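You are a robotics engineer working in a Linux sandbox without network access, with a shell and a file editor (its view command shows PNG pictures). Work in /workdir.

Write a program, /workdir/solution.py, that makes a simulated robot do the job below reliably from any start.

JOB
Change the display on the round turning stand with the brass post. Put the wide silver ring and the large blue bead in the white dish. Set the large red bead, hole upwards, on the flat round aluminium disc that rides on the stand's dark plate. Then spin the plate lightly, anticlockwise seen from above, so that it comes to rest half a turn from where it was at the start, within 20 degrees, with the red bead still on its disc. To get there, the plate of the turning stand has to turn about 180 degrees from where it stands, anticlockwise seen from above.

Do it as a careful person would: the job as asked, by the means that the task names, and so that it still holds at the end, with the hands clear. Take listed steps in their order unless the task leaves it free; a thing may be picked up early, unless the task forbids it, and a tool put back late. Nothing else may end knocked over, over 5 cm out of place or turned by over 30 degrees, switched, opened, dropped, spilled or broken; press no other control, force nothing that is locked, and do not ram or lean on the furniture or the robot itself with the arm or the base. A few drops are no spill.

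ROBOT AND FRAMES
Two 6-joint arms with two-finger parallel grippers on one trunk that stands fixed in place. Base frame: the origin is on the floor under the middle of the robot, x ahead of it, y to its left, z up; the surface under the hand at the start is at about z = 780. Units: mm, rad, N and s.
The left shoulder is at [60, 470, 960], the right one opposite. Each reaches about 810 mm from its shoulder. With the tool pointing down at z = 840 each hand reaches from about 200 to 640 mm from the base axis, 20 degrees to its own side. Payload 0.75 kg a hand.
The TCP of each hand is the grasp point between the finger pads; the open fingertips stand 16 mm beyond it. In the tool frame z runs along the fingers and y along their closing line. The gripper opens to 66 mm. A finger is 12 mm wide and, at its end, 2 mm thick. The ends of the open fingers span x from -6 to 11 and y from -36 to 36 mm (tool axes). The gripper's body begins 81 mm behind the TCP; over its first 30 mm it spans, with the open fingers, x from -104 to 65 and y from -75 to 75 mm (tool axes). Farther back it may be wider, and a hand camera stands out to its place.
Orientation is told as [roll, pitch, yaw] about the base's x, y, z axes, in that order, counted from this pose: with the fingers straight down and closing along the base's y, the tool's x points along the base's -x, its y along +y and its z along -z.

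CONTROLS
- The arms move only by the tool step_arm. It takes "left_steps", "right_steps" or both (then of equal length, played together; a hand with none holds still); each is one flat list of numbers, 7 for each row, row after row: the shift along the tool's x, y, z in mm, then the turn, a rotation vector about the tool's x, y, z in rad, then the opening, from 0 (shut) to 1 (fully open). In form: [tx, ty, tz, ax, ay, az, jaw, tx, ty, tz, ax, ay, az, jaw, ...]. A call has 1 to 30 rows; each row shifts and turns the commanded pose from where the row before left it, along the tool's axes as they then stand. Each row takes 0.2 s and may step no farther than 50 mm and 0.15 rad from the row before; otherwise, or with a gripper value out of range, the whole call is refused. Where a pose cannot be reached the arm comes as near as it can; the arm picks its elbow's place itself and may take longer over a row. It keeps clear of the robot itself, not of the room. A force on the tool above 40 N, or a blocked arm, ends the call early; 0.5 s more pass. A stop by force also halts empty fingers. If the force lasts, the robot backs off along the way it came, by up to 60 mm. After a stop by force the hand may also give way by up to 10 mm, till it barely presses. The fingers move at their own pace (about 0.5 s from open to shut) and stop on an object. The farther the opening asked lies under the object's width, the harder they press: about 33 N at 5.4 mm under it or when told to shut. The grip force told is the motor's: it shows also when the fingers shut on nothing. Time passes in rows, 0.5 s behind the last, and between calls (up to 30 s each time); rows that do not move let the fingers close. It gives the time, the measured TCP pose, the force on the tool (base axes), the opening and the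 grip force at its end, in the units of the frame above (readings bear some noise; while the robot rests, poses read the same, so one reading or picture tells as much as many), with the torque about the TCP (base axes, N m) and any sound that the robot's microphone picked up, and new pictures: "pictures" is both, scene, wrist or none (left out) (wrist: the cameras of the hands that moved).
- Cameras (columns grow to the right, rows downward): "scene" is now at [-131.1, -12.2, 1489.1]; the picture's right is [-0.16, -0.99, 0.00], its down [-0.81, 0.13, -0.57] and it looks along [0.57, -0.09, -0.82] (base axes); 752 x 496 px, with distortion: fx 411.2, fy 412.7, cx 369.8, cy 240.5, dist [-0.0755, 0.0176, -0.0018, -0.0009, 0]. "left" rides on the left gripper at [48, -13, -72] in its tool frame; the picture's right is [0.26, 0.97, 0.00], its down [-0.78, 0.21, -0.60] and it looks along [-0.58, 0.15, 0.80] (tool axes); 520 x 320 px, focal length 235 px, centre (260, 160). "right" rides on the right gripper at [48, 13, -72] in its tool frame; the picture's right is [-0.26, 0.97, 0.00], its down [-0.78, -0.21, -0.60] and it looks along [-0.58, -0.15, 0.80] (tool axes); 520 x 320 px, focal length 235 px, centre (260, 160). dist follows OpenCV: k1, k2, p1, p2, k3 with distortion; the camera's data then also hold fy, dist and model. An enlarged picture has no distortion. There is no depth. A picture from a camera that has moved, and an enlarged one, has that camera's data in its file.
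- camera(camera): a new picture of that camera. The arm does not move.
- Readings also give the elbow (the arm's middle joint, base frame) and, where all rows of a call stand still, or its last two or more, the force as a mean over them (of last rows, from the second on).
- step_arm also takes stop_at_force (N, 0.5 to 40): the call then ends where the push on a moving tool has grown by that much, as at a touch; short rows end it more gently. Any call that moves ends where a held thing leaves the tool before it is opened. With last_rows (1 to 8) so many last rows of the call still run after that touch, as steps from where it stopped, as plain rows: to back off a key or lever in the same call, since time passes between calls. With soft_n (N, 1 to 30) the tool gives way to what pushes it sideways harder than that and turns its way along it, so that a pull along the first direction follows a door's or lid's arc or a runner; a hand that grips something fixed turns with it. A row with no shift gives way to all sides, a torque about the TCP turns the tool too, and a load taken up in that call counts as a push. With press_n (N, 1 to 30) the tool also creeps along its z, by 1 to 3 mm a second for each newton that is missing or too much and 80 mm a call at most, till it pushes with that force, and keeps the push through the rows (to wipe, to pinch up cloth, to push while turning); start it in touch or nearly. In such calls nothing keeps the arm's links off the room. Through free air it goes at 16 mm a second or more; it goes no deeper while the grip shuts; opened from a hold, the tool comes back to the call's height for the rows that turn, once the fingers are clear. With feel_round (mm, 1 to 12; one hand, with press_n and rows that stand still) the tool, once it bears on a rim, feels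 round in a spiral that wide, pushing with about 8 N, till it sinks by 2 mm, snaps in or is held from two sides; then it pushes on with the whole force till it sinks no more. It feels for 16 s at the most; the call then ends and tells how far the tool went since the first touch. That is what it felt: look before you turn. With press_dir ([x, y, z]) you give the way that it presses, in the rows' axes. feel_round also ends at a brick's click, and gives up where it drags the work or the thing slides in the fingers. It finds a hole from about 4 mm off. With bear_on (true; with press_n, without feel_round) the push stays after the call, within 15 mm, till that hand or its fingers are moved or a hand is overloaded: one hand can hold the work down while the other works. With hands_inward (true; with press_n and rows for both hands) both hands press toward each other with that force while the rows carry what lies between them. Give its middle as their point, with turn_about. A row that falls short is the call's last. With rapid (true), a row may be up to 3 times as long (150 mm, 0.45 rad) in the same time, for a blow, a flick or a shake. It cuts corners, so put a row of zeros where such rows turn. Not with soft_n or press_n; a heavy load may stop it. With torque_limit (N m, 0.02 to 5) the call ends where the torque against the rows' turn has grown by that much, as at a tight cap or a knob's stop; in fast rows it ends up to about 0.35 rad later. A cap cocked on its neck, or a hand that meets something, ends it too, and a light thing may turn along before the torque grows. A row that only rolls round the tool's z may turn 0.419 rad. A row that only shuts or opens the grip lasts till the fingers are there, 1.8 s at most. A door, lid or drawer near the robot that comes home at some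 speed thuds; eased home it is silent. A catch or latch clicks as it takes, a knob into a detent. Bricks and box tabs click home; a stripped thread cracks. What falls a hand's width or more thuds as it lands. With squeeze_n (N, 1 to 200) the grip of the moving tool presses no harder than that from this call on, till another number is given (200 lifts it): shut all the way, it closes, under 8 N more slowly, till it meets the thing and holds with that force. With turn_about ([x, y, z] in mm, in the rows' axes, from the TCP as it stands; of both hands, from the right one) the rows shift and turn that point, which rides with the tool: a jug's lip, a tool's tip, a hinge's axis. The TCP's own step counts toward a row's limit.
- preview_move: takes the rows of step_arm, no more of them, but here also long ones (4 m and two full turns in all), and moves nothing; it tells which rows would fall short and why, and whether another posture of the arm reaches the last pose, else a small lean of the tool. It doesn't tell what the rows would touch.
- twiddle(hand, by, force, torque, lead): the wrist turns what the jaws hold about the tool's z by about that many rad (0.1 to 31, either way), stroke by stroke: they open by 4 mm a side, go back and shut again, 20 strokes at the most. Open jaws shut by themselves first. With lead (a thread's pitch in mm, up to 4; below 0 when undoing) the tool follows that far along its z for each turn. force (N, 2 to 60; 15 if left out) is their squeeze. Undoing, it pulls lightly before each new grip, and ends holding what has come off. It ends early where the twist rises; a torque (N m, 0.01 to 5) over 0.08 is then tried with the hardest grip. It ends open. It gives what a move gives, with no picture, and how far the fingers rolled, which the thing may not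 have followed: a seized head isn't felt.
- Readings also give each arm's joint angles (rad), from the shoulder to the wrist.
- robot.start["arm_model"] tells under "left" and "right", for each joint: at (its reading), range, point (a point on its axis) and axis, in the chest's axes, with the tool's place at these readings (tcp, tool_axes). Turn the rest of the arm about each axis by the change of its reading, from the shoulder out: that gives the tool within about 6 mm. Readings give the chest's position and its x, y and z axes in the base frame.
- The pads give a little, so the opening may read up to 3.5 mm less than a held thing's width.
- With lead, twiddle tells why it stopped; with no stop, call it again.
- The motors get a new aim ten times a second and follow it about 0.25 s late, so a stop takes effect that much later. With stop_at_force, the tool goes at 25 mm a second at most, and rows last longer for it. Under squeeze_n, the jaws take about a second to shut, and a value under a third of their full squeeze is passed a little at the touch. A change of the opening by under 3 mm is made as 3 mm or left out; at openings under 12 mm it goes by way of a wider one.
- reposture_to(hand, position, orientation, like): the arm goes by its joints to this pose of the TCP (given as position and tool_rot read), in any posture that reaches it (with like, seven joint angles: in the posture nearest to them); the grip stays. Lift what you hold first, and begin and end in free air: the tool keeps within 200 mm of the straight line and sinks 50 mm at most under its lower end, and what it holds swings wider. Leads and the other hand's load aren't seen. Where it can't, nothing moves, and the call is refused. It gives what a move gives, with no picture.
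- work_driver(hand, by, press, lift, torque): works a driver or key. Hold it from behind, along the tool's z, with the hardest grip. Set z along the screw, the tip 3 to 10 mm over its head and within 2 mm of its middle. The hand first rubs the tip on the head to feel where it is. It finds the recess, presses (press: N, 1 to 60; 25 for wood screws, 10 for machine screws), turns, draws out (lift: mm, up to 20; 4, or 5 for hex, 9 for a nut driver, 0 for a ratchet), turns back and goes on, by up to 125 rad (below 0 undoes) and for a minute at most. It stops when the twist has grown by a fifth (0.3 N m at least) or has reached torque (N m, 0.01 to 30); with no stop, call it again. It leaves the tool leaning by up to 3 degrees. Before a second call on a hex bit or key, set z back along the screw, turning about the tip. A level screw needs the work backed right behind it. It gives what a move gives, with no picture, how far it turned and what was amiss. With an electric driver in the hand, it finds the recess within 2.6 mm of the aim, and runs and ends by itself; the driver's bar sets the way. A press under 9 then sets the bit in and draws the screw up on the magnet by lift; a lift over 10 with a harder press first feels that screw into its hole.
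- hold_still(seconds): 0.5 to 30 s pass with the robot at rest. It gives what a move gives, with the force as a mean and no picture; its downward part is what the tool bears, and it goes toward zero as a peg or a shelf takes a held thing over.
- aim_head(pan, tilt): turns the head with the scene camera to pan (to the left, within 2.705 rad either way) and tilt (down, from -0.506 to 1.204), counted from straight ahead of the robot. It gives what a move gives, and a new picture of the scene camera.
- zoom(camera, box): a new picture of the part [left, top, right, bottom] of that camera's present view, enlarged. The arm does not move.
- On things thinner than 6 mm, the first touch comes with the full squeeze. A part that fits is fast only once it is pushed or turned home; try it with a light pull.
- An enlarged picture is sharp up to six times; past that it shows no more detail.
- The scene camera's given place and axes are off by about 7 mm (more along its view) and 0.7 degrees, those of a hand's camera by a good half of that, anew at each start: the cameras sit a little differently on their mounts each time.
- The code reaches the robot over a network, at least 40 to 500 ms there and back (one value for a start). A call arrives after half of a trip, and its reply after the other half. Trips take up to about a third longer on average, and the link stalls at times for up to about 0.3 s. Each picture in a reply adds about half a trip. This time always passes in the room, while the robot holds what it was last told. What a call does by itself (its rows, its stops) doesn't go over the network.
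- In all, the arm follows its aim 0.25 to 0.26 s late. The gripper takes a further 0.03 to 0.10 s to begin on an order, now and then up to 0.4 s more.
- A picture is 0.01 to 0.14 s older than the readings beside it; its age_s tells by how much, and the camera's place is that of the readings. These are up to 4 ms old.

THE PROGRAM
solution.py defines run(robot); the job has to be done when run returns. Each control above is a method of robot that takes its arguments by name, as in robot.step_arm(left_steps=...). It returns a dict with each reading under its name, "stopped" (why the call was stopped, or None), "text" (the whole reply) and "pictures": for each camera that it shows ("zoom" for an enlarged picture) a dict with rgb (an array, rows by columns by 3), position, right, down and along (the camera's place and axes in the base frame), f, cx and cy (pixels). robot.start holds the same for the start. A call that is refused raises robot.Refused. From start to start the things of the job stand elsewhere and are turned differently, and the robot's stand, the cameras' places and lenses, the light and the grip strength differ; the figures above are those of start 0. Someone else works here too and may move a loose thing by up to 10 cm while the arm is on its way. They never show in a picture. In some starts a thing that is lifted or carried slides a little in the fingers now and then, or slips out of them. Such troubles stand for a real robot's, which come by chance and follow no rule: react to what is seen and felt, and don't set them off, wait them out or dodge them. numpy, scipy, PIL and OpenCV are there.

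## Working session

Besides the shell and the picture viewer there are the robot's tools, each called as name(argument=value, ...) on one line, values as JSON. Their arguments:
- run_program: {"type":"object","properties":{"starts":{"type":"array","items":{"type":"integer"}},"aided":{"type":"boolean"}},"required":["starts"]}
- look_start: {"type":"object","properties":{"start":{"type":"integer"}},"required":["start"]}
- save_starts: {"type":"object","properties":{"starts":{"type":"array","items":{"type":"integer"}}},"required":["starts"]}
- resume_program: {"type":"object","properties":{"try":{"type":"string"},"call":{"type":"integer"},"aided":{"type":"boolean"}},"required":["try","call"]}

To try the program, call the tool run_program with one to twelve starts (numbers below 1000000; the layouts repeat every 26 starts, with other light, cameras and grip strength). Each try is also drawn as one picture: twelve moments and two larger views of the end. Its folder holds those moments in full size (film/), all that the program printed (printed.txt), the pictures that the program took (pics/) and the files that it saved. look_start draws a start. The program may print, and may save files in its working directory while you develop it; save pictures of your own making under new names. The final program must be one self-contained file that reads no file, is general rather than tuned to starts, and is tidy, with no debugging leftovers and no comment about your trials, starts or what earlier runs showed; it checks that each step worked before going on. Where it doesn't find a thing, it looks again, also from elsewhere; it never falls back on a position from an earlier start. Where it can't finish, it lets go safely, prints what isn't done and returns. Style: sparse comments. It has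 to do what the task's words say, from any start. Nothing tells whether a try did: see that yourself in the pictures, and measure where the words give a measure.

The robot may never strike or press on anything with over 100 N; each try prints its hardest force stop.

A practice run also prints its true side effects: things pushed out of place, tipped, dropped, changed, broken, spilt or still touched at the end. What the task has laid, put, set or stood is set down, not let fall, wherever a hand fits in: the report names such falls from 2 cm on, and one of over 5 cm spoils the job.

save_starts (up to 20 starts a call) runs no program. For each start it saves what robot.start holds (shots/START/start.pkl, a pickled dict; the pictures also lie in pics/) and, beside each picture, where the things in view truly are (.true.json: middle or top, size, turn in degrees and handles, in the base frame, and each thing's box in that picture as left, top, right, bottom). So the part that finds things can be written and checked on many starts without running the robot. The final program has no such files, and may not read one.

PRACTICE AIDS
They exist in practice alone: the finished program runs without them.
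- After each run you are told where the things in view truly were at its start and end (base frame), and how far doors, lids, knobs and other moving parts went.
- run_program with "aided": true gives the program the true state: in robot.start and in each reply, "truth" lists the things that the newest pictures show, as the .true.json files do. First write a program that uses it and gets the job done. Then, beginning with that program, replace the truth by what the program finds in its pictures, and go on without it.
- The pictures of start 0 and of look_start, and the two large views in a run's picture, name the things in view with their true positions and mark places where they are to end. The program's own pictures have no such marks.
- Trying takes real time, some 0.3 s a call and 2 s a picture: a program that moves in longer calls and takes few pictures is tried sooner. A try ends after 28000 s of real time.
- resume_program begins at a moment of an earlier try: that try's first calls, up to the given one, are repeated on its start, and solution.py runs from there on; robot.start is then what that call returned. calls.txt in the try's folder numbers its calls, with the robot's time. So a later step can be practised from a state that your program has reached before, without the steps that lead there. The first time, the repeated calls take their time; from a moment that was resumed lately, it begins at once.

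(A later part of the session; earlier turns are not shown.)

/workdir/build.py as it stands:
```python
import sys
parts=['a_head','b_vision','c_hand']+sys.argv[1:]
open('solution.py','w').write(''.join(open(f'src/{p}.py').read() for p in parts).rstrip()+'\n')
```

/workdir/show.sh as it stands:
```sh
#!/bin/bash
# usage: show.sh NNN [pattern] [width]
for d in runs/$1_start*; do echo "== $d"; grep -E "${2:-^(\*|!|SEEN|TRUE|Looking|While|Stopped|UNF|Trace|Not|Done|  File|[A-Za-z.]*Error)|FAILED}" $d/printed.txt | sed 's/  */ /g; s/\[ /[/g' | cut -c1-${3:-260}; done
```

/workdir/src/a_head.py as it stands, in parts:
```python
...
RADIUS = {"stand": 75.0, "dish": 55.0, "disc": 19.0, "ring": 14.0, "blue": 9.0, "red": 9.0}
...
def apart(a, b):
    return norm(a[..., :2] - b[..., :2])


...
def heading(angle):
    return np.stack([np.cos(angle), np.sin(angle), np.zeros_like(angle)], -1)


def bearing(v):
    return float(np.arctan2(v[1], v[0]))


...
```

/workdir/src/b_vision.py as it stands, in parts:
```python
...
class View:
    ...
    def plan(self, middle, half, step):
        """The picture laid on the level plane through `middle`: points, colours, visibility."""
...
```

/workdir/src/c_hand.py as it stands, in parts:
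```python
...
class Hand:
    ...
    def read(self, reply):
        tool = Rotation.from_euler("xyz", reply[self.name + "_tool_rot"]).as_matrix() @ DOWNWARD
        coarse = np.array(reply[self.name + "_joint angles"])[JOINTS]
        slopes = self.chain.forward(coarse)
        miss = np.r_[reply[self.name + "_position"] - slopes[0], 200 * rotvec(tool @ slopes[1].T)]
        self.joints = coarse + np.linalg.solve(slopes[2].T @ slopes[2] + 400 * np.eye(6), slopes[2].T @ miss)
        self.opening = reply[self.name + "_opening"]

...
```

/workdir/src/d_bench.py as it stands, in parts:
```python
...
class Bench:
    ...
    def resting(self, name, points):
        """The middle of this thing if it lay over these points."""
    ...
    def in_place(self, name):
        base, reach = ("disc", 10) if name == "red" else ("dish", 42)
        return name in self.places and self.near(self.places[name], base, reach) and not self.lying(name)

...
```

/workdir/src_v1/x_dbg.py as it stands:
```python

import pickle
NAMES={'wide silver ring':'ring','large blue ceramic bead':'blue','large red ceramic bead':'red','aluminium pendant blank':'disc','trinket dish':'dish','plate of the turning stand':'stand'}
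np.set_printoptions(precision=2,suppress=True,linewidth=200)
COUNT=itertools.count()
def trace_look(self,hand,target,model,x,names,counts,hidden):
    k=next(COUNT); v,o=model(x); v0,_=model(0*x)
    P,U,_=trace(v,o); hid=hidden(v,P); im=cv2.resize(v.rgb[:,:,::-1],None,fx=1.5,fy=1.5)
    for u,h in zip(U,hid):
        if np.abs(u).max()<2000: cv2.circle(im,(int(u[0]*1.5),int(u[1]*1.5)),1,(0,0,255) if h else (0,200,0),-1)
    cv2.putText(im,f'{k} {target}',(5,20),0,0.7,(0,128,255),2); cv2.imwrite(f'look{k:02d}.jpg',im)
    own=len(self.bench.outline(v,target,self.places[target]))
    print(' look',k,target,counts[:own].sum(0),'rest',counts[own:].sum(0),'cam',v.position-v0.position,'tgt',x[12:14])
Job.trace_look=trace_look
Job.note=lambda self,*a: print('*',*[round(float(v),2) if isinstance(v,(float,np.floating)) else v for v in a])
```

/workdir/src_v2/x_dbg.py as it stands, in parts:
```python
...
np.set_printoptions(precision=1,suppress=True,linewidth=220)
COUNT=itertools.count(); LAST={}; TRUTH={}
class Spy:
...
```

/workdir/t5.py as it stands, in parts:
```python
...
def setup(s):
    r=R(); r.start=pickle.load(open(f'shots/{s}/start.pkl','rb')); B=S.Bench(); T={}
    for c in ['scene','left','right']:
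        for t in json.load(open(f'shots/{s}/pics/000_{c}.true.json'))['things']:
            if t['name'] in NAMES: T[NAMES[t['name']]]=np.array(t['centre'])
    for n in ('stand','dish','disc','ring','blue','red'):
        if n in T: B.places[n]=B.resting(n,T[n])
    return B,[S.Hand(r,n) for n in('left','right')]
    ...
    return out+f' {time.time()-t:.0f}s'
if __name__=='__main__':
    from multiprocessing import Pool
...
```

```bash
cd /workdir && cat > t10.py <<'E'
from t5 import *
if len(sys.argv)<2:
  for s in range(26):
    B,H=setup(s); st=B.places['stand']
    print(s,st[:2],*[f"{n} r{S.apart(p,st):.0f}/{np.degrees(S.bearing(p-st)):.0f}" for n,p in B.places.items() if n!='stand'])
E
python t10.py
```

```text
0 [360.   0.] dish r230/84 disc r46/148 ring r50/42 blue r59/-17 red r109/-118
1 [410.   0.] dish r232/111 disc r47/156 ring r30/63 blue r39/-19 red r158/-95
2 [360.   0.] dish r221/114 disc r49/-154 ring r56/84 blue r59/3 red r157/-97
3 [360. -50.] dish r180/122 disc r42/180 ring r30/23 blue r45/-47 red r192/-105
4 [360.   0.] dish r229/111 disc r48/-154 ring r52/67 blue r62/-70 red r220/-106
5 [ 360. -100.] dish r176/102 disc r50/175 ring r55/53 blue r57/-67 red r116/-142
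6 [360.   0.] dish r207/91 disc r50/145 ring r53/49 blue r58/-90 red r192/-132
7 [360. -50.] dish r198/115 disc r42/180 ring r49/0 blue r50/-90 red r234/-115
8 [360. -50.] dish r175/88 disc r48/164 ring r43/50 blue r57/-64 red r225/-89
9 [360.   0.] dish r174/81 disc r51/153 ring r29/84 blue r59/-73 red r219/-119
10 [360. -50.] dish r199/116 disc r45/136 ring r54/55 blue r47/-47 red r122/-103
11 [410.   0.] dish r223/98 disc r34/178 ring r51/11 blue r64/97 red r110/-120
12 [360. -50.] dish r176/63 disc r39/-159 ring r47/96 blue r57/-54 red r151/-148
13 [360.   0.] dish r221/93 disc r41/-154 ring r28/108 blue r41/-15 red r165/-101
14 [410.   0.] dish r171/74 disc r54/174 ring r38/92 red r143/-97
15 [360.   0.] dish r147/104 disc r38/-157 ring r55/8 blue r26/-69 red r197/-112
16 [ 360. -100.] dish r225/116 disc r51/-164 ring r41/100 blue r63/-61 red r172/-99
17 [360. -50.] dish r157/81 disc r52/176 ring r61/76 blue r60/-62 red r168/-120
18 [360.   0.] dish r209/100 disc r33/-160 ring r58/15 blue r56/-61 red r129/-103
19 [360.   0.] dish r188/103 disc r32/-148 ring r58/122 blue r40/-23 red r171/-120
20 [ 360. -100.] dish r169/116 disc r51/-169 ring r46/20 blue r34/109 red r123/-130
21 [360. -50.] dish r214/85 disc r40/-164 ring r51/117 blue r24/-88 red r212/-100
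22 [360. -50.] dish r183/61 disc r52/145 ring r49/5 blue r39/-91 red r150/-98
23 [410. -50.] dish r201/105 disc r54/-167 ring r55/74 blue r23/-103 red r240/-111
24 [360. -50.] dish r177/86 disc r38/162 ring r37/61 blue r42/-133 red r167/-127
25 [410. -50.] dish r176/78 disc r48/158 ring r56/90 blue r29/-31 red r211/-135
```

```bash
cd /workdir && cat > t10.py <<'E'
from t5 import *
def rnd(seed):
    g=np.random.default_rng(seed); B,H=setup(0); B.places.clear()
    st=np.array([g.choice([360,360,410]),g.choice([0,-50,-100]),0.])+np.r_[g.normal(0,7,2),0]
    B.places['stand']=B.resting('stand',st)
    def put(n,r,a):
        for _ in range(999):
            p=st+g.uniform(*r)*S.heading(np.radians(g.uniform(*a)))
            if all(S.apart(p,q)>S.RADIUS[n]+S.RADIUS[m]+12 for m,q in B.places.items() if m!='stand'): break
        B.places[n]=B.resting(n,p)
    put('dish',(147,235),(60,122)); put('disc',(32,54),(135,212)); put('ring',(28,61),(0,125)); put('blue',(23,64),(-135,110)); put('red',(105,240),(-150,-88))
    out=f'{seed} {st[:2].round()} '+' '.join(f"{n} r{S.apart(p,st):.0f}/{np.degrees(S.bearing(p-st)):.0f}" for n,p in B.places.items() if n in('ring','blue','disc'))
    worst=9
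    for _ in range(7):
        w=[n for n in('ring','blue') if not B.in_place(n)] or [n for n in('red',) if not B.in_place(n)]
        if not w: break
        try: o=S.plan(B,H,w)
        except S.Setback as e: out+=' FAIL '+str(e); worst=-99; break
        out+=f' | {o.name} {o.hand.name[0]} {o.merit:.1f} p{o.take[3]} {o.base}'; worst=min(worst,o.merit)
        B.places[o.name]=o.spot
    return worst,out
if __name__=='__main__':
    from multiprocessing import Pool
    R=Pool(2).map(rnd,range(int(sys.argv[1]),int(sys.argv[2])),1)
    for w,l in sorted(R)[:14]: print(l)
E
OMP_NUM_THREADS=1 timeout 570 python t10.py 0 100
```

```text
96 [ 420. -106.] disc r47/142 ring r34/17 blue r48/-32 | blue r 6.0 p0.6 dish | ring r -10.2 p0.6 stand | ring l 8.1 p0.15 dish | red r 7.8 p0.15 disc
72 [410. -96.] disc r39/179 ring r30/36 blue r62/87 | blue l 7.5 p0.45 dish | ring l -9.0 p0.75 stand | ring l 7.9 p0.15 dish | red r 8.0 p0.15 disc
52 [412. -50.] disc r53/166 ring r29/30 blue r62/85 | blue l 8.1 p0.3 dish | ring l -6.9 p0.75 stand | ring l 7.8 p0.15 dish | red r 8.0 p0.15 disc
5 [ 401. -102.] disc r40/166 ring r29/6 blue r64/25 | blue l 4.3 p0.75 dish | ring r -4.6 p0.45 stand | ring l 6.9 p0.15 dish | red r 7.9 p0.15 disc
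67 [410. -51.] disc r41/159 ring r40/11 blue r60/-80 | blue r 5.1 p0.6 dish | ring l -4.1 p0.75 dish | red r 7.8 p0.15 disc
22 [402. -59.] disc r54/-159 ring r56/6 blue r37/-82 | blue r 1.2 p0.3 stand | blue l 8.3 p0.15 dish | ring r -3.4 p0.6 stand | ring l 8.1 p0.15 dish | red r 8.3 p0.15 disc
80 [ 407. -104.] disc r37/-176 ring r54/93 blue r35/14 | ring l 6.5 p0.3 dish | blue r -2.5 p0.6 stand | blue l 8.4 p0.15 dish | red r 8.0 p0.15 disc
73 [415. -53.] disc r33/-159 ring r34/105 blue r27/-24 | ring l 7.3 p0.3 dish | blue r -2.0 p0.45 stand | blue l 8.3 p0.15 dish | red r 8.2 p0.15 disc
89 [408. -42.] disc r52/-165 ring r50/37 blue r30/-14 | ring l 5.0 p0.45 dish | blue r -1.6 p0.6 stand | blue l 7.9 p0.15 dish | red r 8.3 p0.15 disc
53 [404.   6.] disc r47/-162 ring r51/125 blue r55/-64 | ring l 8.4 p0.15 dish | blue r -1.1 p0.45 stand | blue l 8.3 p0.15 dish | red r 8.2 p0.15 disc
3 [392.   3.] disc r42/172 ring r33/92 blue r28/-39 | ring l 7.4 p0.3 dish | blue r -1.0 p0.45 stand | blue l 8.3 p0.15 dish | red r 7.8 p0.3 disc
83 [407.  -0.] disc r37/-157 ring r41/46 blue r47/-15 | ring l 6.6 p0.3 dish | blue r -1.0 p0.45 stand | blue l 8.4 p0.15 dish | red r 8.2 p0.15 disc
70 [353. -44.] disc r42/151 ring r36/2 blue r37/-93 | blue r 4.0 p0.75 dish | ring l -0.9 p0.6 dish | red r 7.7 p0.15 disc
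29 [410.  -1.] disc r32/165 ring r41/3 blue r48/106 | blue l 8.2 p0.15 dish | ring l -0.9 p0.6 dish | red r 7.2 p0.45 disc
```

```bash
cd /workdir && python - <<'E'
p='src/x_dbg.py'; s=open(p).read()
s=s.replace("COUNT=itertools.count()","""_print=print
def print(*a):
    with open('log.txt','a') as f: _print(*a,file=f)
    if str(a[0])[:4] in('Done','Not ','Look','Stop','Whil','! st','! so','! le'): _print(*a)
COUNT=itertools.count()""")
open(p,'w').write(s)
E
sed -i 's#\$d/printed.txt#$(find $d -name log.txt)#' show.sh; python build.py d_bench e_plan f_job x_dbg && python -c "import solution"
```

```text
(no output)
```

run_program(starts=[151,130,131,132,133,134,135,136,137,145])

```text
start 151: the program ran to its end; ended at 254 s after 152 calls; force stops 0; side effects: none; picture: runs/021_start151/film.png
truly, at the start (base frame, mm): wide silver ring middle [337.0, -4.0, 815.0], turned -171.0 degrees; trinket dish middle [380.0, 163.0, 792.0], turned -10.0 degrees; large blue ceramic bead middle [361.0, -74.0, 819.0], turned -95.0 degrees; large red ceramic bead middle [325.0, -259.0, 787.0], turned 131.0 degrees; aluminium pendant blank middle [322.0, -61.0, 813.0], turned -127.0 degrees; plate of the turning stand middle [360.0, -50.0, 813.0], turned to 0.0 degrees (shut 0.0, open 360.0); turning display stand middle [360.0, -50.0, 790.0], turned -90.0 degrees; start key of the UV lamp middle [565.0, 75.0, 869.0], slid to -0.0 (shut 0.0, open 2.0); tray of the UV lamp middle [565.0, 115.0, 802.0], slid to 0.0 (shut 0.0, open 92.0); UV resin lamp middle [595.0, 115.0, 824.0], turned -90.0 degrees; silver flower link middle [558.0, -265.0, 787.0], turned -48.0 degrees; silver flower link middle [559.0, -252.0, 789.0], turned -114.0 degrees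; mould of pink resin gel middle [505.0, 250.0, 788.0], turned -90.0 degrees; silver flower link middle [572.0, -244.0, 788.0], turned -42.0 degrees; spool of rust brown waxed thread middle [610.0, -305.0, 805.0], turned -90.0 degrees; spool of purple and white waxed thread middle [611.0, -406.0, 805.0], turned -90.0 degrees
truly, at the end (base frame, mm): wide silver ring middle [372.0, 170.0, 791.0], turned -154.0 degrees; trinket dish middle [380.0, 163.0, 792.0], turned -10.0 degrees; large blue ceramic bead middle [395.0, 148.0, 795.0], turned -177.0 degrees; large red ceramic bead middle [396.0, -43.0, 822.0], turned -79.0 degrees; aluminium pendant blank middle [398.0, -43.0, 813.0], turned 49.0 degrees; plate of the turning stand middle [359.0, -51.0, 813.0], turned to 175.6 degrees (shut 0.0, open 360.0); mould of pink resin gel middle [505.0, 250.0, 788.0], turned -90.0 degrees; lever of the embossing press middle [577.0, 402.0, 1015.0], turned to -0.0 degrees (shut 0.0, open 76.0); ram of the press middle [575.0, 440.0, 927.0], slid to -0.0 (shut 0.0, open 40.0); silver flower link middle [559.0, -252.0, 789.0], turned -114.0 degrees; silver flower link middle [572.0, -244.0, 788.0], turned -42.0 degrees; brass bangle middle [330.0, -650.0, 784.0], turned -90.0 degrees; turning display stand middle [359.0, -51.0, 790.0], turned -90.0 degrees; spool of rust brown waxed thread middle [610.0, -305.0, 805.0], turned -90.0 degrees; spool of purple and white waxed thread middle [611.0, -406.0, 805.0], turned -90.0 degrees; bead box middle [630.0, -350.0, 805.0], turned -90.0 degrees
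truly, parts that move: plate of the turning stand turns from 0 (shut) to 360 (open) degrees: 0 at the start, -1.8 to 175.6 on the way, 175.6 at the end; start key of the UV lamp slides from 0 (shut) to 2 (open) mm: -0 at the start, -0 to -0 on the way, -0 at the end; tray of the UV lamp slides from 0 (shut) to 92 (open) mm: 0 at the start, 0 to 0 on the way, 0 at the end; lever of the embossing press turns from 0 (shut) to 76 (open) degrees: -0 at the start, -0 to -0 on the way, -0 at the end; ram of the press slides from 0 (shut) to 40 (open) mm: -0 at the start, -0 to -0 on the way, -0 at the end
Done; the plate turned 175 degrees.

start 130: the program ran to its end; ended at 406 s after 212 calls; force stops 0; side effects: none; picture: runs/021_start130/film.png
truly, at the start (base frame, mm): wide silver ring middle [397.0, 33.0, 815.0], turned 145.0 degrees; trinket dish middle [385.0, 229.0, 792.0], turned -16.0 degrees; large blue ceramic bead middle [416.0, -17.0, 819.0], turned -19.0 degrees; large red ceramic bead middle [308.0, -96.0, 787.0], turned 121.0 degrees; aluminium pendant blank middle [321.0, 24.0, 813.0], turned 33.0 degrees; plate of the turning stand middle [360.0, 0.0, 813.0], turned to -0.0 degrees (shut 0.0, open 360.0); turning display stand middle [360.0, 0.0, 790.0], turned -90.0 degrees; start key of the UV lamp middle [565.0, 125.0, 869.0], slid to -0.0 (shut 0.0, open 2.0); tray of the UV lamp middle [565.0, 165.0, 802.0], slid to 0.0 (shut 0.0, open 92.0); UV resin lamp middle [595.0, 165.0, 824.0], turned -90.0 degrees; mould of pink resin gel middle [505.0, 300.0, 788.0], turned -90.0 degrees
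truly, at the end (base frame, mm): wide silver ring middle [396.0, 218.0, 791.0], turned -154.0 degrees; trinket dish middle [385.0, 229.0, 792.0], turned -17.0 degrees; large blue ceramic bead middle [374.0, 241.0, 795.0], turned -39.0 degrees; large red ceramic bead middle [397.0, -23.0, 822.0], turned -108.0 degrees; aluminium pendant blank middle [399.0, -23.0, 813.0], turned -147.0 degrees; plate of the turning stand middle [360.0, 1.0, 813.0], turned to 179.7 degrees (shut 0.0, open 360.0); mould of pink resin gel middle [505.0, 300.0, 788.0], turned -90.0 degrees; pink thread end middle [501.0, -237.0, 784.0]; brass bangle middle [330.0, -600.0, 784.0], turned -90.0 degrees; lever of the embossing press middle [577.0, 452.0, 1015.0], turned to -0.0 degrees (shut 0.0, open 76.0); ram of the press middle [575.0, 490.0, 927.0], slid to -0.0 (shut 0.0, open 40.0); spool of purple and white waxed thread middle [611.0, -356.0, 805.0], turned -90.0 degrees; start key of the UV lamp middle [565.0, 125.0, 869.0], slid to -0.0 (shut 0.0, open 2.0); tray of the UV lamp middle [565.0, 165.0, 802.0], slid to 0.0 (shut 0.0, open 92.0); spool of rust brown waxed thread middle [610.0, -255.0, 805.0], turned -90.0 degrees; turning display stand middle [360.0, 1.0, 790.0], turned -90.0 degrees
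truly, parts that move: plate of the turning stand turns from 0 (shut) to 360 (open) degrees: -0 at the start, -3.6 to 179.7 on the way, 179.7 at the end; start key of the UV lamp slides from 0 (shut) to 2 (open) mm: -0 at the start, -0 to -0 on the way, -0 at the end; tray of the UV lamp slides from 0 (shut) to 92 (open) mm: 0 at the start, 0 to 0 on the way, 0 at the end; lever of the embossing press turns from 0 (shut) to 76 (open) degrees: -0 at the start, -0 to -0 on the way, -0 at the end; ram of the press slides from 0 (shut) to 40 (open) mm: -0 at the start, -0 to -0 on the way, -0 at the end
Looking again, because the blue bead is not where it was
Looking again, because the blue bead is not where it was
Done; the plate turned 179 degrees.

start 131: the program ran to its end; ended at 256 s after 146 calls; force stops 0; side effects: none; picture: runs/021_start131/film.png
truly, at the start (base frame, mm): wide silver ring middle [424.0, 27.0, 815.0], turned -93.0 degrees; trinket dish middle [325.0, 216.0, 792.0], turned 73.0 degrees; large blue ceramic bead middle [447.0, -13.0, 819.0], turned 90.0 degrees; large red ceramic bead middle [395.0, -157.0, 787.0], turned 25.0 degrees; aluminium pendant blank middle [367.0, 19.0, 813.0], turned 178.0 degrees; plate of the turning stand middle [410.0, 0.0, 813.0], turned to 0.0 degrees (shut 0.0, open 360.0); turning display stand middle [410.0, 0.0, 790.0], turned -90.0 degrees; start key of the UV lamp middle [615.0, 125.0, 869.0], slid to -0.0 (shut 0.0, open 2.0); mould of pink resin gel middle [555.0, 300.0, 788.0], turned -90.0 degrees; tray of the UV lamp middle [615.0, 165.0, 802.0], slid to 0.0 (shut 0.0, open 92.0); UV resin lamp middle [645.0, 165.0, 824.0], turned -90.0 degrees; silver flower link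 middle [609.0, -201.0, 789.0], turned -114.0 degrees; lever of the embossing press middle [627.0, 452.0, 1015.0], turned to -0.0 degrees (shut 0.0, open 76.0)
truly, at the end (base frame, mm): wide silver ring middle [339.0, 203.0, 791.0], turned -43.0 degrees; trinket dish middle [325.0, 216.0, 792.0], turned 73.0 degrees; large blue ceramic bead middle [315.0, 228.0, 795.0], turned 26.0 degrees; large red ceramic bead middle [450.0, -21.0, 822.0], turned -171.0 degrees; aluminium pendant blank middle [452.0, -17.0, 813.0], turned 2.0 degrees; plate of the turning stand middle [408.0, -1.0, 813.0], turned to 182.2 degrees (shut 0.0, open 360.0); mould of pink resin gel middle [555.0, 300.0, 788.0], turned -90.0 degrees; brass bangle middle [380.0, -600.0, 784.0], turned -90.0 degrees; lever of the embossing press middle [627.0, 452.0, 1015.0], turned to -0.0 degrees (shut 0.0, open 76.0); ram of the press middle [625.0, 490.0, 927.0], slid to -0.0 (shut 0.0, open 40.0); turning display stand middle [408.0, -1.0, 790.0], turned -89.0 degrees; start key of the UV lamp middle [615.0, 125.0, 869.0], slid to -0.0 (shut 0.0, open 2.0); tray of the UV lamp middle [615.0, 165.0, 802.0], slid to 0.0 (shut 0.0, open 92.0); spool of purple and white waxed thread middle [661.0, -356.0, 805.0], turned -90.0 degrees; spool of rust brown waxed thread middle [660.0, -255.0, 805.0], turned -90.0 degrees; UV resin lamp middle [645.0, 165.0, 824.0], turned -90.0 degrees
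truly, parts that move: plate of the turning stand turns from 0 (shut) to 360 (open) degrees: 0 at the start, -9.9 to 182.2 on the way, 182.2 at the end; start key of the UV lamp slides from 0 (shut) to 2 (open) mm: -0 at the start, -0 to -0 on the way, -0 at the end; tray of the UV lamp slides from 0 (shut) to 92 (open) mm: 0 at the start, 0 to 0 on the way, 0 at the end; lever of the embossing press turns from 0 (shut) to 76 (open) degrees: -0 at the start, -0 to -0 on the way, -0 at the end; ram of the press slides from 0 (shut) to 40 (open) mm: -0 at the start, -0 to -0 on the way, -0 at the end
Done; the plate turned 183 degrees.

start 132: the program ran to its end; ended at 251 s after 127 calls; force stops 0; side effects: none; picture: runs/021_start132/film.png
truly, at the start (base frame, mm): wide silver ring middle [366.0, 56.0, 815.0], turned -77.0 degrees; trinket dish middle [269.0, 201.0, 792.0], turned 170.0 degrees; large blue ceramic bead middle [419.0, 3.0, 819.0], turned -104.0 degrees; large red ceramic bead middle [341.0, -156.0, 787.0], turned -161.0 degrees; aluminium pendant blank middle [316.0, -21.0, 813.0], turned -114.0 degrees; plate of the turning stand middle [360.0, 0.0, 813.0], turned to 0.0 degrees (shut 0.0, open 360.0); turning display stand middle [360.0, 0.0, 790.0], turned -90.0 degrees; start key of the UV lamp middle [565.0, 125.0, 869.0], slid to -0.0 (shut 0.0, open 2.0); tray of the UV lamp middle [565.0, 165.0, 802.0], slid to 0.0 (shut 0.0, open 92.0); mould of pink resin gel middle [505.0, 300.0, 788.0], turned -90.0 degrees; UV resin lamp middle [595.0, 165.0, 824.0], turned -90.0 degrees; silver flower link middle [559.0, -202.0, 789.0], turned -114.0 degrees; silver flower link middle [558.0, -215.0, 787.0], turned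 -48.0 degrees; silver flower link middle [572.0, -194.0, 788.0], turned -42.0 degrees; spool of rust brown waxed thread middle [610.0, -255.0, 805.0], turned -90.0 degrees; lever of the embossing press middle [577.0, 452.0, 1015.0], turned to -0.0 degrees (shut 0.0, open 76.0)
truly, at the end (base frame, mm): wide silver ring middle [279.0, 188.0, 791.0], turned -63.0 degrees; trinket dish middle [269.0, 201.0, 792.0], turned 170.0 degrees; large blue ceramic bead middle [270.0, 216.0, 795.0], turned 106.0 degrees; large red ceramic bead middle [404.0, 20.0, 822.0], turned 15.0 degrees; aluminium pendant blank middle [405.0, 20.0, 813.0], turned 65.0 degrees; plate of the turning stand middle [360.0, 0.0, 813.0], turned to 178.4 degrees (shut 0.0, open 360.0); mould of pink resin gel middle [505.0, 300.0, 788.0], turned -90.0 degrees; lever of the embossing press middle [577.0, 452.0, 1015.0], turned to -0.0 degrees (shut 0.0, open 76.0); brass bangle middle [330.0, -600.0, 784.0], turned -90.0 degrees; ram of the press middle [575.0, 490.0, 927.0], slid to -0.0 (shut 0.0, open 40.0); start key of the UV lamp middle [565.0, 125.0, 869.0], slid to -0.0 (shut 0.0, open 2.0); silver flower link middle [559.0, -202.0, 789.0], turned -114.0 degrees; tray of the UV lamp middle [565.0, 165.0, 802.0], slid to 0.0 (shut 0.0, open 92.0); spool of purple and white waxed thread middle [611.0, -356.0, 805.0], turned -90.0 degrees; UV resin lamp middle [595.0, 165.0, 824.0], turned -90.0 degrees; spool of rust brown waxed thread middle [610.0, -255.0, 805.0], turned -90.0 degrees
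truly, parts that move: plate of the turning stand turns from 0 (shut) to 360 (open) degrees: 0 at the start, -4.7 to 178.4 on the way, 178.4 at the end; start key of the UV lamp slides from 0 (shut) to 2 (open) mm: -0 at the start, -0 to -0 on the way, -0 at the end; tray of the UV lamp slides from 0 (shut) to 92 (open) mm: 0 at the start, 0 to 0 on the way, 0 at the end; lever of the embossing press turns from 0 (shut) to 76 (open) degrees: -0 at the start, -0 to -0 on the way, -0 at the end; ram of the press slides from 0 (shut) to 40 (open) mm: -0 at the start, -0 to -0 on the way, -0 at the end
Done; the plate turned 178 degrees.

start 133: the program ran to its end; ended at 235 s after 127 calls; force stops 0; side effects: none; picture: runs/021_start133/film.png
truly, at the start (base frame, mm): wide silver ring middle [388.0, -38.0, 815.0], turned -44.0 degrees; trinket dish middle [265.0, 103.0, 792.0], turned 73.0 degrees; large blue ceramic bead middle [391.0, -83.0, 819.0], turned -67.0 degrees; large red ceramic bead middle [309.0, -235.0, 787.0], turned -67.0 degrees; aluminium pendant blank middle [318.0, -50.0, 813.0], turned -90.0 degrees; plate of the turning stand middle [360.0, -50.0, 813.0], turned to -0.0 degrees (shut 0.0, open 360.0); turning display stand middle [360.0, -50.0, 790.0], turned -90.0 degrees; start key of the UV lamp middle [565.0, 75.0, 869.0], slid to -0.0 (shut 0.0, open 2.0); tray of the UV lamp middle [565.0, 115.0, 802.0], slid to 0.0 (shut 0.0, open 92.0); UV resin lamp middle [595.0, 115.0, 824.0], turned -90.0 degrees; mould of pink resin gel middle [505.0, 250.0, 788.0], turned -90.0 degrees; silver flower link middle [559.0, -252.0, 789.0], turned -114.0 degrees; silver flower link middle [558.0, -265.0, 787.0],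 turned -48.0 degrees; spool of rust brown waxed thread middle [610.0, -305.0, 805.0], turned -90.0 degrees; lever of the embossing press middle [577.0, 402.0, 1015.0], turned to -0.0 degrees (shut 0.0, open 76.0); bead box middle [630.0, -350.0, 805.0], turned -90.0 degrees
truly, at the end (base frame, mm): wide silver ring middle [264.0, 84.0, 791.0], turned -37.0 degrees; trinket dish middle [265.0, 103.0, 792.0], turned 73.0 degrees; large blue ceramic bead middle [280.0, 119.0, 795.0], turned -77.0 degrees; large red ceramic bead middle [403.0, -46.0, 822.0], turned 81.0 degrees; aluminium pendant blank middle [402.0, -46.0, 813.0], turned 95.0 degrees; plate of the turning stand middle [360.0, -50.0, 813.0], turned to 184.7 degrees (shut 0.0, open 360.0); mould of pink resin gel middle [505.0, 250.0, 788.0], turned -90.0 degrees; lever of the embossing press middle [577.0, 402.0, 1015.0], turned to -0.0 degrees (shut 0.0, open 76.0); ram of the press middle [575.0, 440.0, 927.0], slid to -0.0 (shut 0.0, open 40.0); turning display stand middle [360.0, -50.0, 790.0], turned -90.0 degrees; brass bangle middle [330.0, -650.0, 784.0], turned -90.0 degrees; silver flower link middle [572.0, -244.0, 788.0], turned -42.0 degrees; spool of rust brown waxed thread middle [610.0, -305.0, 805.0], turned -90.0 degrees; spool of purple and white waxed thread middle [611.0, -406.0, 805.0], turned -90.0 degrees; tray of the UV lamp middle [565.0, 115.0, 802.0], slid to 0.0 (shut 0.0, open 92.0); start key of the UV lamp middle [565.0, 75.0, 869.0], slid to -0.0 (shut 0.0, open 2.0)
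truly, parts that move: plate of the turning stand turns from 0 (shut) to 360 (open) degrees: -0 at the start, -6.9 to 184.7 on the way, 184.7 at the end; start key of the UV lamp slides from 0 (shut) to 2 (open) mm: -0 at the start, -0 to -0 on the way, -0 at the end; tray of the UV lamp slides from 0 (shut) to 92 (open) mm: 0 at the start, 0 to 0 on the way, 0 at the end; lever of the embossing press turns from 0 (shut) to 76 (open) degrees: -0 at the start, -0 to -0 on the way, -0 at the end; ram of the press slides from 0 (shut) to 40 (open) mm: -0 at the start, -0 to -0 on the way, -0 at the end
Done; the plate turned 185 degrees.

start 134: the program ran to its end; ended at 252 s after 142 calls; force stops 0; side effects: none; picture: runs/021_start134/film.png
truly, at the start (base frame, mm): wide silver ring middle [380.0, 48.0, 815.0], turned -46.0 degrees; trinket dish middle [277.0, 213.0, 792.0], turned -117.0 degrees; large blue ceramic bead middle [381.0, -58.0, 819.0], turned 49.0 degrees; large red ceramic bead middle [299.0, -211.0, 787.0], turned 98.0 degrees; aluminium pendant blank middle [317.0, -21.0, 813.0], turned 40.0 degrees; plate of the turning stand middle [360.0, 0.0, 813.0], turned to -0.0 degrees (shut 0.0, open 360.0); turning display stand middle [360.0, 0.0, 790.0], turned -90.0 degrees; start key of the UV lamp middle [565.0, 125.0, 869.0], slid to -0.0 (shut 0.0, open 2.0); tray of the UV lamp middle [565.0, 165.0, 802.0], slid to 0.0 (shut 0.0, open 92.0); UV resin lamp middle [595.0, 165.0, 824.0], turned -90.0 degrees; mould of pink resin gel middle [505.0, 300.0, 788.0], turned -90.0 degrees; silver flower link middle [559.0, -201.0, 789.0], turned -114.0 degrees; silver flower link middle [558.0, -215.0, 787.0], turned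 -48.0 degrees; silver flower link middle [572.0, -194.0, 788.0], turned -42.0 degrees; spool of rust brown waxed thread middle [610.0, -255.0, 805.0], turned -90.0 degrees; lever of the embossing press middle [577.0, 452.0, 1015.0], turned to -0.0 degrees (shut 0.0, open 76.0)
truly, at the end (base frame, mm): wide silver ring middle [288.0, 200.0, 791.0], turned -6.0 degrees; trinket dish middle [278.0, 214.0, 792.0], turned -116.0 degrees; large blue ceramic bead middle [265.0, 226.0, 795.0], turned 50.0 degrees; large red ceramic bead middle [373.0, 20.0, 822.0], turned -67.0 degrees; aluminium pendant blank middle [374.0, 23.0, 813.0], turned -141.0 degrees; plate of the turning stand middle [361.0, 2.0, 813.0], turned to 177.2 degrees (shut 0.0, open 360.0); mould of pink resin gel middle [505.0, 300.0, 788.0], turned -90.0 degrees; lever of the embossing press middle [577.0, 452.0, 1015.0], turned to -0.0 degrees (shut 0.0, open 76.0); ram of the press middle [575.0, 490.0, 927.0], slid to -0.0 (shut 0.0, open 40.0); brass bangle middle [330.0, -600.0, 784.0], turned -90.0 degrees; start key of the UV lamp middle [565.0, 125.0, 869.0], slid to -0.0 (shut 0.0, open 2.0); tray of the UV lamp middle [565.0, 165.0, 802.0], slid to 0.0 (shut 0.0, open 92.0); spool of purple and white waxed thread middle [611.0, -356.0, 805.0], turned -90.0 degrees; UV resin lamp middle [595.0, 165.0, 824.0], turned -90.0 degrees; spool of rust brown waxed thread middle [610.0, -255.0, 805.0], turned -90.0 degrees; turning display stand middle [361.0, 2.0, 790.0], turned -90.0 degrees
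truly, parts that move: plate of the turning stand turns from 0 (shut) to 360 (open) degrees: -0 at the start, -8.6 to 177.2 on the way, 177.2 at the end; start key of the UV lamp slides from 0 (shut) to 2 (open) mm: -0 at the start, -0 to -0 on the way, -0 at the end; tray of the UV lamp slides from 0 (shut) to 92 (open) mm: 0 at the start, 0 to 0 on the way, 0 at the end; lever of the embossing press turns from 0 (shut) to 76 (open) degrees: -0 at the start, -0 to -0 on the way, -0 at the end; ram of the press slides from 0 (shut) to 40 (open) mm: -0 at the start, -0 to -0 on the way, -0 at the end
Done; the plate turned 180 degrees.

start 135: the program ran to its end; ended at 231 s after 116 calls; force stops 0; side effects: none; picture: runs/021_start135/film.png
truly, at the start (base frame, mm): wide silver ring middle [393.0, -56.0, 815.0], turned -172.0 degrees; trinket dish middle [324.0, 72.0, 792.0], turned 21.0 degrees; large blue ceramic bead middle [382.0, -153.0, 819.0], turned 120.0 degrees; large red ceramic bead middle [269.0, -172.0, 787.0], turned -118.0 degrees; aluminium pendant blank middle [310.0, -96.0, 813.0], turned -43.0 degrees; plate of the turning stand middle [360.0, -100.0, 813.0], turned to -0.0 degrees (shut 0.0, open 360.0); turning display stand middle [360.0, -100.0, 790.0], turned -90.0 degrees; start key of the UV lamp middle [565.0, 25.0, 869.0], slid to -0.0 (shut 0.0, open 2.0); tray of the UV lamp middle [565.0, 65.0, 802.0], slid to 0.0 (shut 0.0, open 92.0); UV resin lamp middle [595.0, 65.0, 824.0], turned -90.0 degrees; mould of pink resin gel middle [505.0, 200.0, 788.0], turned -90.0 degrees; silver flower link middle [558.0, -315.0, 787.0], turned -48.0 degrees; spool of rust brown waxed thread middle [610.0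, -355.0, 805.0], turned -90.0 degrees; lever of the embossing press middle [577.0, 352.0, 1015.0], turned to -0.0 degrees (shut 0.0, open 76.0); bead box middle [630.0, -400.0, 805.0], turned -90.0 degrees; spool of purple and white waxed thread middle [611.0, -456.0, 805.0], turned -90.0 degrees
truly, at the end (base frame, mm): wide silver ring middle [335.0, 80.0, 791.0], turned -55.0 degrees; trinket dish middle [324.0, 73.0, 792.0], turned 21.0 degrees; large blue ceramic bead middle [311.0, 59.0, 795.0], turned 62.0 degrees; large red ceramic bead middle [408.0, -113.0, 822.0], turned 12.0 degrees; aluminium pendant blank middle [408.0, -111.0, 813.0], turned 129.0 degrees; plate of the turning stand middle [359.0, -100.0, 813.0], turned to 171.3 degrees (shut 0.0, open 360.0); lever of the embossing press middle [577.0, 352.0, 1015.0], turned to -0.0 degrees (shut 0.0, open 76.0); ram of the press middle [575.0, 390.0, 927.0], slid to -0.0 (shut 0.0, open 40.0); turning display stand middle [359.0, -100.0, 790.0], turned -90.0 degrees; mould of pink resin gel middle [505.0, 200.0, 788.0], turned -90.0 degrees; silver flower link middle [558.0, -315.0, 787.0], turned -48.0 degrees; silver flower link middle [559.0, -301.0, 789.0], turned -114.0 degrees; spool of rust brown waxed thread middle [610.0, -355.0, 805.0], turned -90.0 degrees; spool of purple and white waxed thread middle [611.0, -456.0, 805.0], turned -90.0 degrees; bead box middle [630.0, -400.0, 805.0], turned -90.0 degrees; spool of black waxed thread middle [651.0, -378.0, 804.0], turned -90.0 degrees
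truly, parts that move: plate of the turning stand turns from 0 (shut) to 360 (open) degrees: -0 at the start, -8.6 to 171.3 on the way, 171.3 at the end; start key of the UV lamp slides from 0 (shut) to 2 (open) mm: -0 at the start, -0 to -0 on the way, -0 at the end; tray of the UV lamp slides from 0 (shut) to 92 (open) mm: 0 at the start, 0 to 0 on the way, 0 at the end; lever of the embossing press turns from 0 (shut) to 76 (open) degrees: -0 at the start, -0 to -0 on the way, -0 at the end; ram of the press slides from 0 (shut) to 40 (open) mm: -0 at the start, -0 to -0 on the way, -0 at the end
Done; the plate turned 172 degrees.

start 136: the program ran to its end; ended at 260 s after 138 calls; force stops 0; side effects: none; picture: runs/021_start136/film.png
truly, at the start (base frame, mm): wide silver ring middle [395.0, 40.0, 815.0], turned 49.0 degrees; trinket dish middle [355.0, 207.0, 792.0], turned 36.0 degrees; large blue ceramic bead middle [360.0, -58.0, 819.0], turned -43.0 degrees; large red ceramic bead middle [232.0, -143.0, 787.0], turned 176.0 degrees; aluminium pendant blank middle [319.0, 29.0, 813.0], turned -75.0 degrees; plate of the turning stand middle [360.0, 0.0, 813.0], turned to -0.0 degrees (shut 0.0, open 360.0); turning display stand middle [360.0, 0.0, 790.0], turned -90.0 degrees; start key of the UV lamp middle [565.0, 125.0, 869.0], slid to -0.0 (shut 0.0, open 2.0); tray of the UV lamp middle [565.0, 165.0, 802.0], slid to 0.0 (shut 0.0, open 92.0); silver flower link middle [559.0, -201.0, 789.0], turned -114.0 degrees; UV resin lamp middle [595.0, 165.0, 824.0], turned -90.0 degrees; silver flower link middle [561.0, -193.0, 787.0], turned -10.0 degrees; silver flower link middle [558.0, -215.0, 787.0], turned -48.0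 degrees; mould of pink resin gel middle [505.0, 300.0, 788.0], turned -90.0 degrees; spool of rust brown waxed thread middle [610.0, -255.0, 805.0], turned -90.0 degrees; bead box middle [630.0, -300.0, 805.0], turned -90.0 degrees
truly, at the end (base frame, mm): wide silver ring middle [348.0, 214.0, 791.0], turned 113.0 degrees; trinket dish middle [355.0, 207.0, 792.0], turned 36.0 degrees; large blue ceramic bead middle [370.0, 194.0, 795.0], turned -109.0 degrees; large red ceramic bead middle [396.0, -23.0, 822.0], turned 23.0 degrees; aluminium pendant blank middle [400.0, -25.0, 813.0], turned 107.0 degrees; plate of the turning stand middle [359.0, 1.0, 813.0], turned to 178.9 degrees (shut 0.0, open 360.0); mould of pink resin gel middle [505.0, 300.0, 788.0], turned -90.0 degrees; lever of the embossing press middle [577.0, 452.0, 1015.0], turned to -0.0 degrees (shut 0.0, open 76.0); brass bangle middle [330.0, -600.0, 784.0], turned -90.0 degrees; ram of the press middle [575.0, 490.0, 927.0], slid to -0.0 (shut 0.0, open 40.0); silver flower link middle [558.0, -215.0, 787.0], turned -48.0 degrees; silver flower link middle [559.0, -201.0, 789.0], turned -114.0 degrees; start key of the UV lamp middle [565.0, 125.0, 869.0], slid to -0.0 (shut 0.0, open 2.0); spool of purple and white waxed thread middle [611.0, -356.0, 805.0], turned -90.0 degrees; tray of the UV lamp middle [565.0, 165.0, 802.0], slid to 0.0 (shut 0.0, open 92.0); silver flower link middle [572.0, -194.0, 788.0], turned -42.0 degrees
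truly, parts that move: plate of the turning stand turns from 0 (shut) to 360 (open) degrees: -0 at the start, -11.8 to 191.3 on the way, 178.9 at the end; start key of the UV lamp slides from 0 (shut) to 2 (open) mm: -0 at the start, -0 to -0 on the way, -0 at the end; tray of the UV lamp slides from 0 (shut) to 92 (open) mm: 0 at the start, 0 to 0 on the way, 0 at the end; lever of the embossing press turns from 0 (shut) to 76 (open) degrees: -0 at the start, -0 to -0 on the way, -0 at the end; ram of the press slides from 0 (shut) to 40 (open) mm: -0 at the start, -0 to -0 on the way, -0 at the end
Done; the plate turned 183 degrees.

start 137: the program ran to its end; ended at 268 s after 136 calls; force stops 0; side effects: none; picture: runs/021_start137/film.png
truly, at the start (base frame, mm): wide silver ring middle [409.0, -50.0, 815.0], turned 13.0 degrees; trinket dish middle [277.0, 130.0, 792.0], turned -54.0 degrees; large blue ceramic bead middle [360.0, -100.0, 819.0], turned 41.0 degrees; large red ceramic bead middle [262.0, -262.0, 787.0], turned -110.0 degrees; aluminium pendant blank middle [318.0, -50.0, 813.0], turned -90.0 degrees; plate of the turning stand middle [360.0, -50.0, 813.0], turned to -0.0 degrees (shut 0.0, open 360.0); turning display stand middle [360.0, -50.0, 790.0], turned -90.0 degrees; start key of the UV lamp middle [565.0, 75.0, 869.0], slid to -0.0 (shut 0.0, open 2.0); silver flower link middle [558.0, -265.0, 787.0], turned -48.0 degrees; silver flower link middle [559.0, -251.0, 789.0], turned -114.0 degrees; spool of rust brown waxed thread middle [610.0, -305.0, 805.0], turned -90.0 degrees; spool of purple and white waxed thread middle [611.0, -406.0, 805.0], turned -90.0 degrees; silver flower link middle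 [572.0, -244.0, 788.0], turned -42.0 degrees; bead box middle [630.0, -350.0, 805.0], turned -90.0 degrees; tray of the UV lamp middle [565.0, 115.0, 802.0], slid to 0.0 (shut 0.0, open 92.0); spool of black waxed thread middle [651.0, -328.0, 804.0], turned -90.0 degrees
truly, at the end (base frame, mm): wide silver ring middle [277.0, 122.0, 791.0], turned -37.0 degrees; trinket dish middle [277.0, 130.0, 792.0], turned -54.0 degrees; large blue ceramic bead middle [291.0, 144.0, 795.0], turned 75.0 degrees; large red ceramic bead middle [400.0, -51.0, 822.0], turned 31.0 degrees; aluminium pendant blank middle [402.0, -50.0, 813.0], turned 91.0 degrees; plate of the turning stand middle [360.0, -51.0, 813.0], turned to 180.2 degrees (shut 0.0, open 360.0); lever of the embossing press middle [577.0, 402.0, 1015.0], turned to -0.0 degrees (shut 0.0, open 76.0); mould of pink resin gel middle [505.0, 250.0, 788.0], turned -90.0 degrees; ram of the press middle [575.0, 440.0, 927.0], slid to -0.0 (shut 0.0, open 40.0); silver flower link middle [559.0, -251.0, 789.0], turned -114.0 degrees; turning display stand middle [360.0, -51.0, 790.0], turned -89.0 degrees; silver flower link middle [572.0, -244.0, 788.0], turned -42.0 degrees; brass bangle middle [330.0, -650.0, 784.0], turned -90.0 degrees; spool of rust brown waxed thread middle [610.0, -305.0, 805.0], turned -90.0 degrees; spool of purple and white waxed thread middle [611.0, -406.0, 805.0], turned -90.0 degrees; bead box middle [630.0, -350.0, 805.0], turned -90.0 degrees
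truly, parts that move: plate of the turning stand turns from 0 (shut) to 360 (open) degrees: -0 at the start, -0 to 180.2 on the way, 180.2 at the end; start key of the UV lamp slides from 0 (shut) to 2 (open) mm: -0 at the start, -0 to -0 on the way, -0 at the end; tray of the UV lamp slides from 0 (shut) to 92 (open) mm: 0 at the start, 0 to 0 on the way, 0 at the end; lever of the embossing press turns from 0 (shut) to 76 (open) degrees: -0 at the start, -0 to -0 on the way, -0 at the end; ram of the press slides from 0 (shut) to 40 (open) mm: -0 at the start, -0 to -0 on the way, -0 at the end
Done; the plate turned 180 degrees.

start 145: the program ran to its end; ended at 212 s after 120 calls; force stops 0; side effects: none; picture: runs/021_start145/film.png
truly, at the start (base frame, mm): wide silver ring middle [414.0, 8.0, 815.0], turned 92.0 degrees; trinket dish middle [324.0, 143.0, 792.0], turned -8.0 degrees; large blue ceramic bead middle [369.0, -24.0, 819.0], turned -15.0 degrees; large red ceramic bead middle [285.0, -182.0, 787.0], turned 26.0 degrees; aluminium pendant blank middle [325.0, -15.0, 813.0], turned -62.0 degrees; plate of the turning stand middle [360.0, 0.0, 813.0], turned to -0.0 degrees (shut 0.0, open 360.0); turning display stand middle [360.0, 0.0, 790.0], turned -90.0 degrees; start key of the UV lamp middle [565.0, 125.0, 869.0], slid to -0.0 (shut 0.0, open 2.0); tray of the UV lamp middle [565.0, 165.0, 802.0], slid to 0.0 (shut 0.0, open 92.0); UV resin lamp middle [595.0, 165.0, 824.0], turned -90.0 degrees; mould of pink resin gel middle [505.0, 300.0, 788.0], turned -90.0 degrees
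truly, at the end (base frame, mm): wide silver ring middle [335.0, 130.0, 791.0], turned 150.0 degrees; trinket dish middle [324.0, 144.0, 792.0], turned -9.0 degrees; large blue ceramic bead middle [327.0, 167.0, 795.0], turned -35.0 degrees; large red ceramic bead middle [394.0, 14.0, 822.0], turned 177.0 degrees; aluminium pendant blank middle [395.0, 16.0, 813.0], turned 120.0 degrees; plate of the turning stand middle [360.0, 0.0, 813.0], turned to 181.7 degrees (shut 0.0, open 360.0); mould of pink resin gel middle [505.0, 300.0, 788.0], turned -90.0 degrees; lever of the embossing press middle [577.0, 452.0, 1015.0], turned to -0.0 degrees (shut 0.0, open 76.0); brass bangle middle [330.0, -600.0, 784.0], turned -90.0 degrees; ram of the press middle [575.0, 490.0, 927.0], slid to -0.0 (shut 0.0, open 40.0); start key of the UV lamp middle [565.0, 125.0, 869.0], slid to -0.0 (shut 0.0, open 2.0); tray of the UV lamp middle [565.0, 165.0, 802.0], slid to 0.0 (shut 0.0, open 92.0); spool of purple and white waxed thread middle [611.0, -356.0, 805.0], turned -90.0 degrees; UV resin lamp middle [595.0, 165.0, 824.0], turned -90.0 degrees; spool of rust brown waxed thread middle [610.0, -255.0, 805.0], turned -90.0 degrees; turning display stand middle [360.0, 0.0, 790.0], turned -90.0 degrees
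truly, parts that move: plate of the turning stand turns from 0 (shut) to 360 (open) degrees: -0 at the start, -6.2 to 181.7 on the way, 181.7 at the end; start key of the UV lamp slides from 0 (shut) to 2 (open) mm: -0 at the start, -0 to -0 on the way, -0 at the end; tray of the UV lamp slides from 0 (shut) to 92 (open) mm: 0 at the start, 0 to 0 on the way, 0 at the end; lever of the embossing press turns from 0 (shut) to 76 (open) degrees: -0 at the start, -0 to -0 on the way, -0 at the end; ram of the press slides from 0 (shut) to 40 (open) mm: -0 at the start, -0 to -0 on the way, -0 at the end
Done; the plate turned 182 degrees.
```

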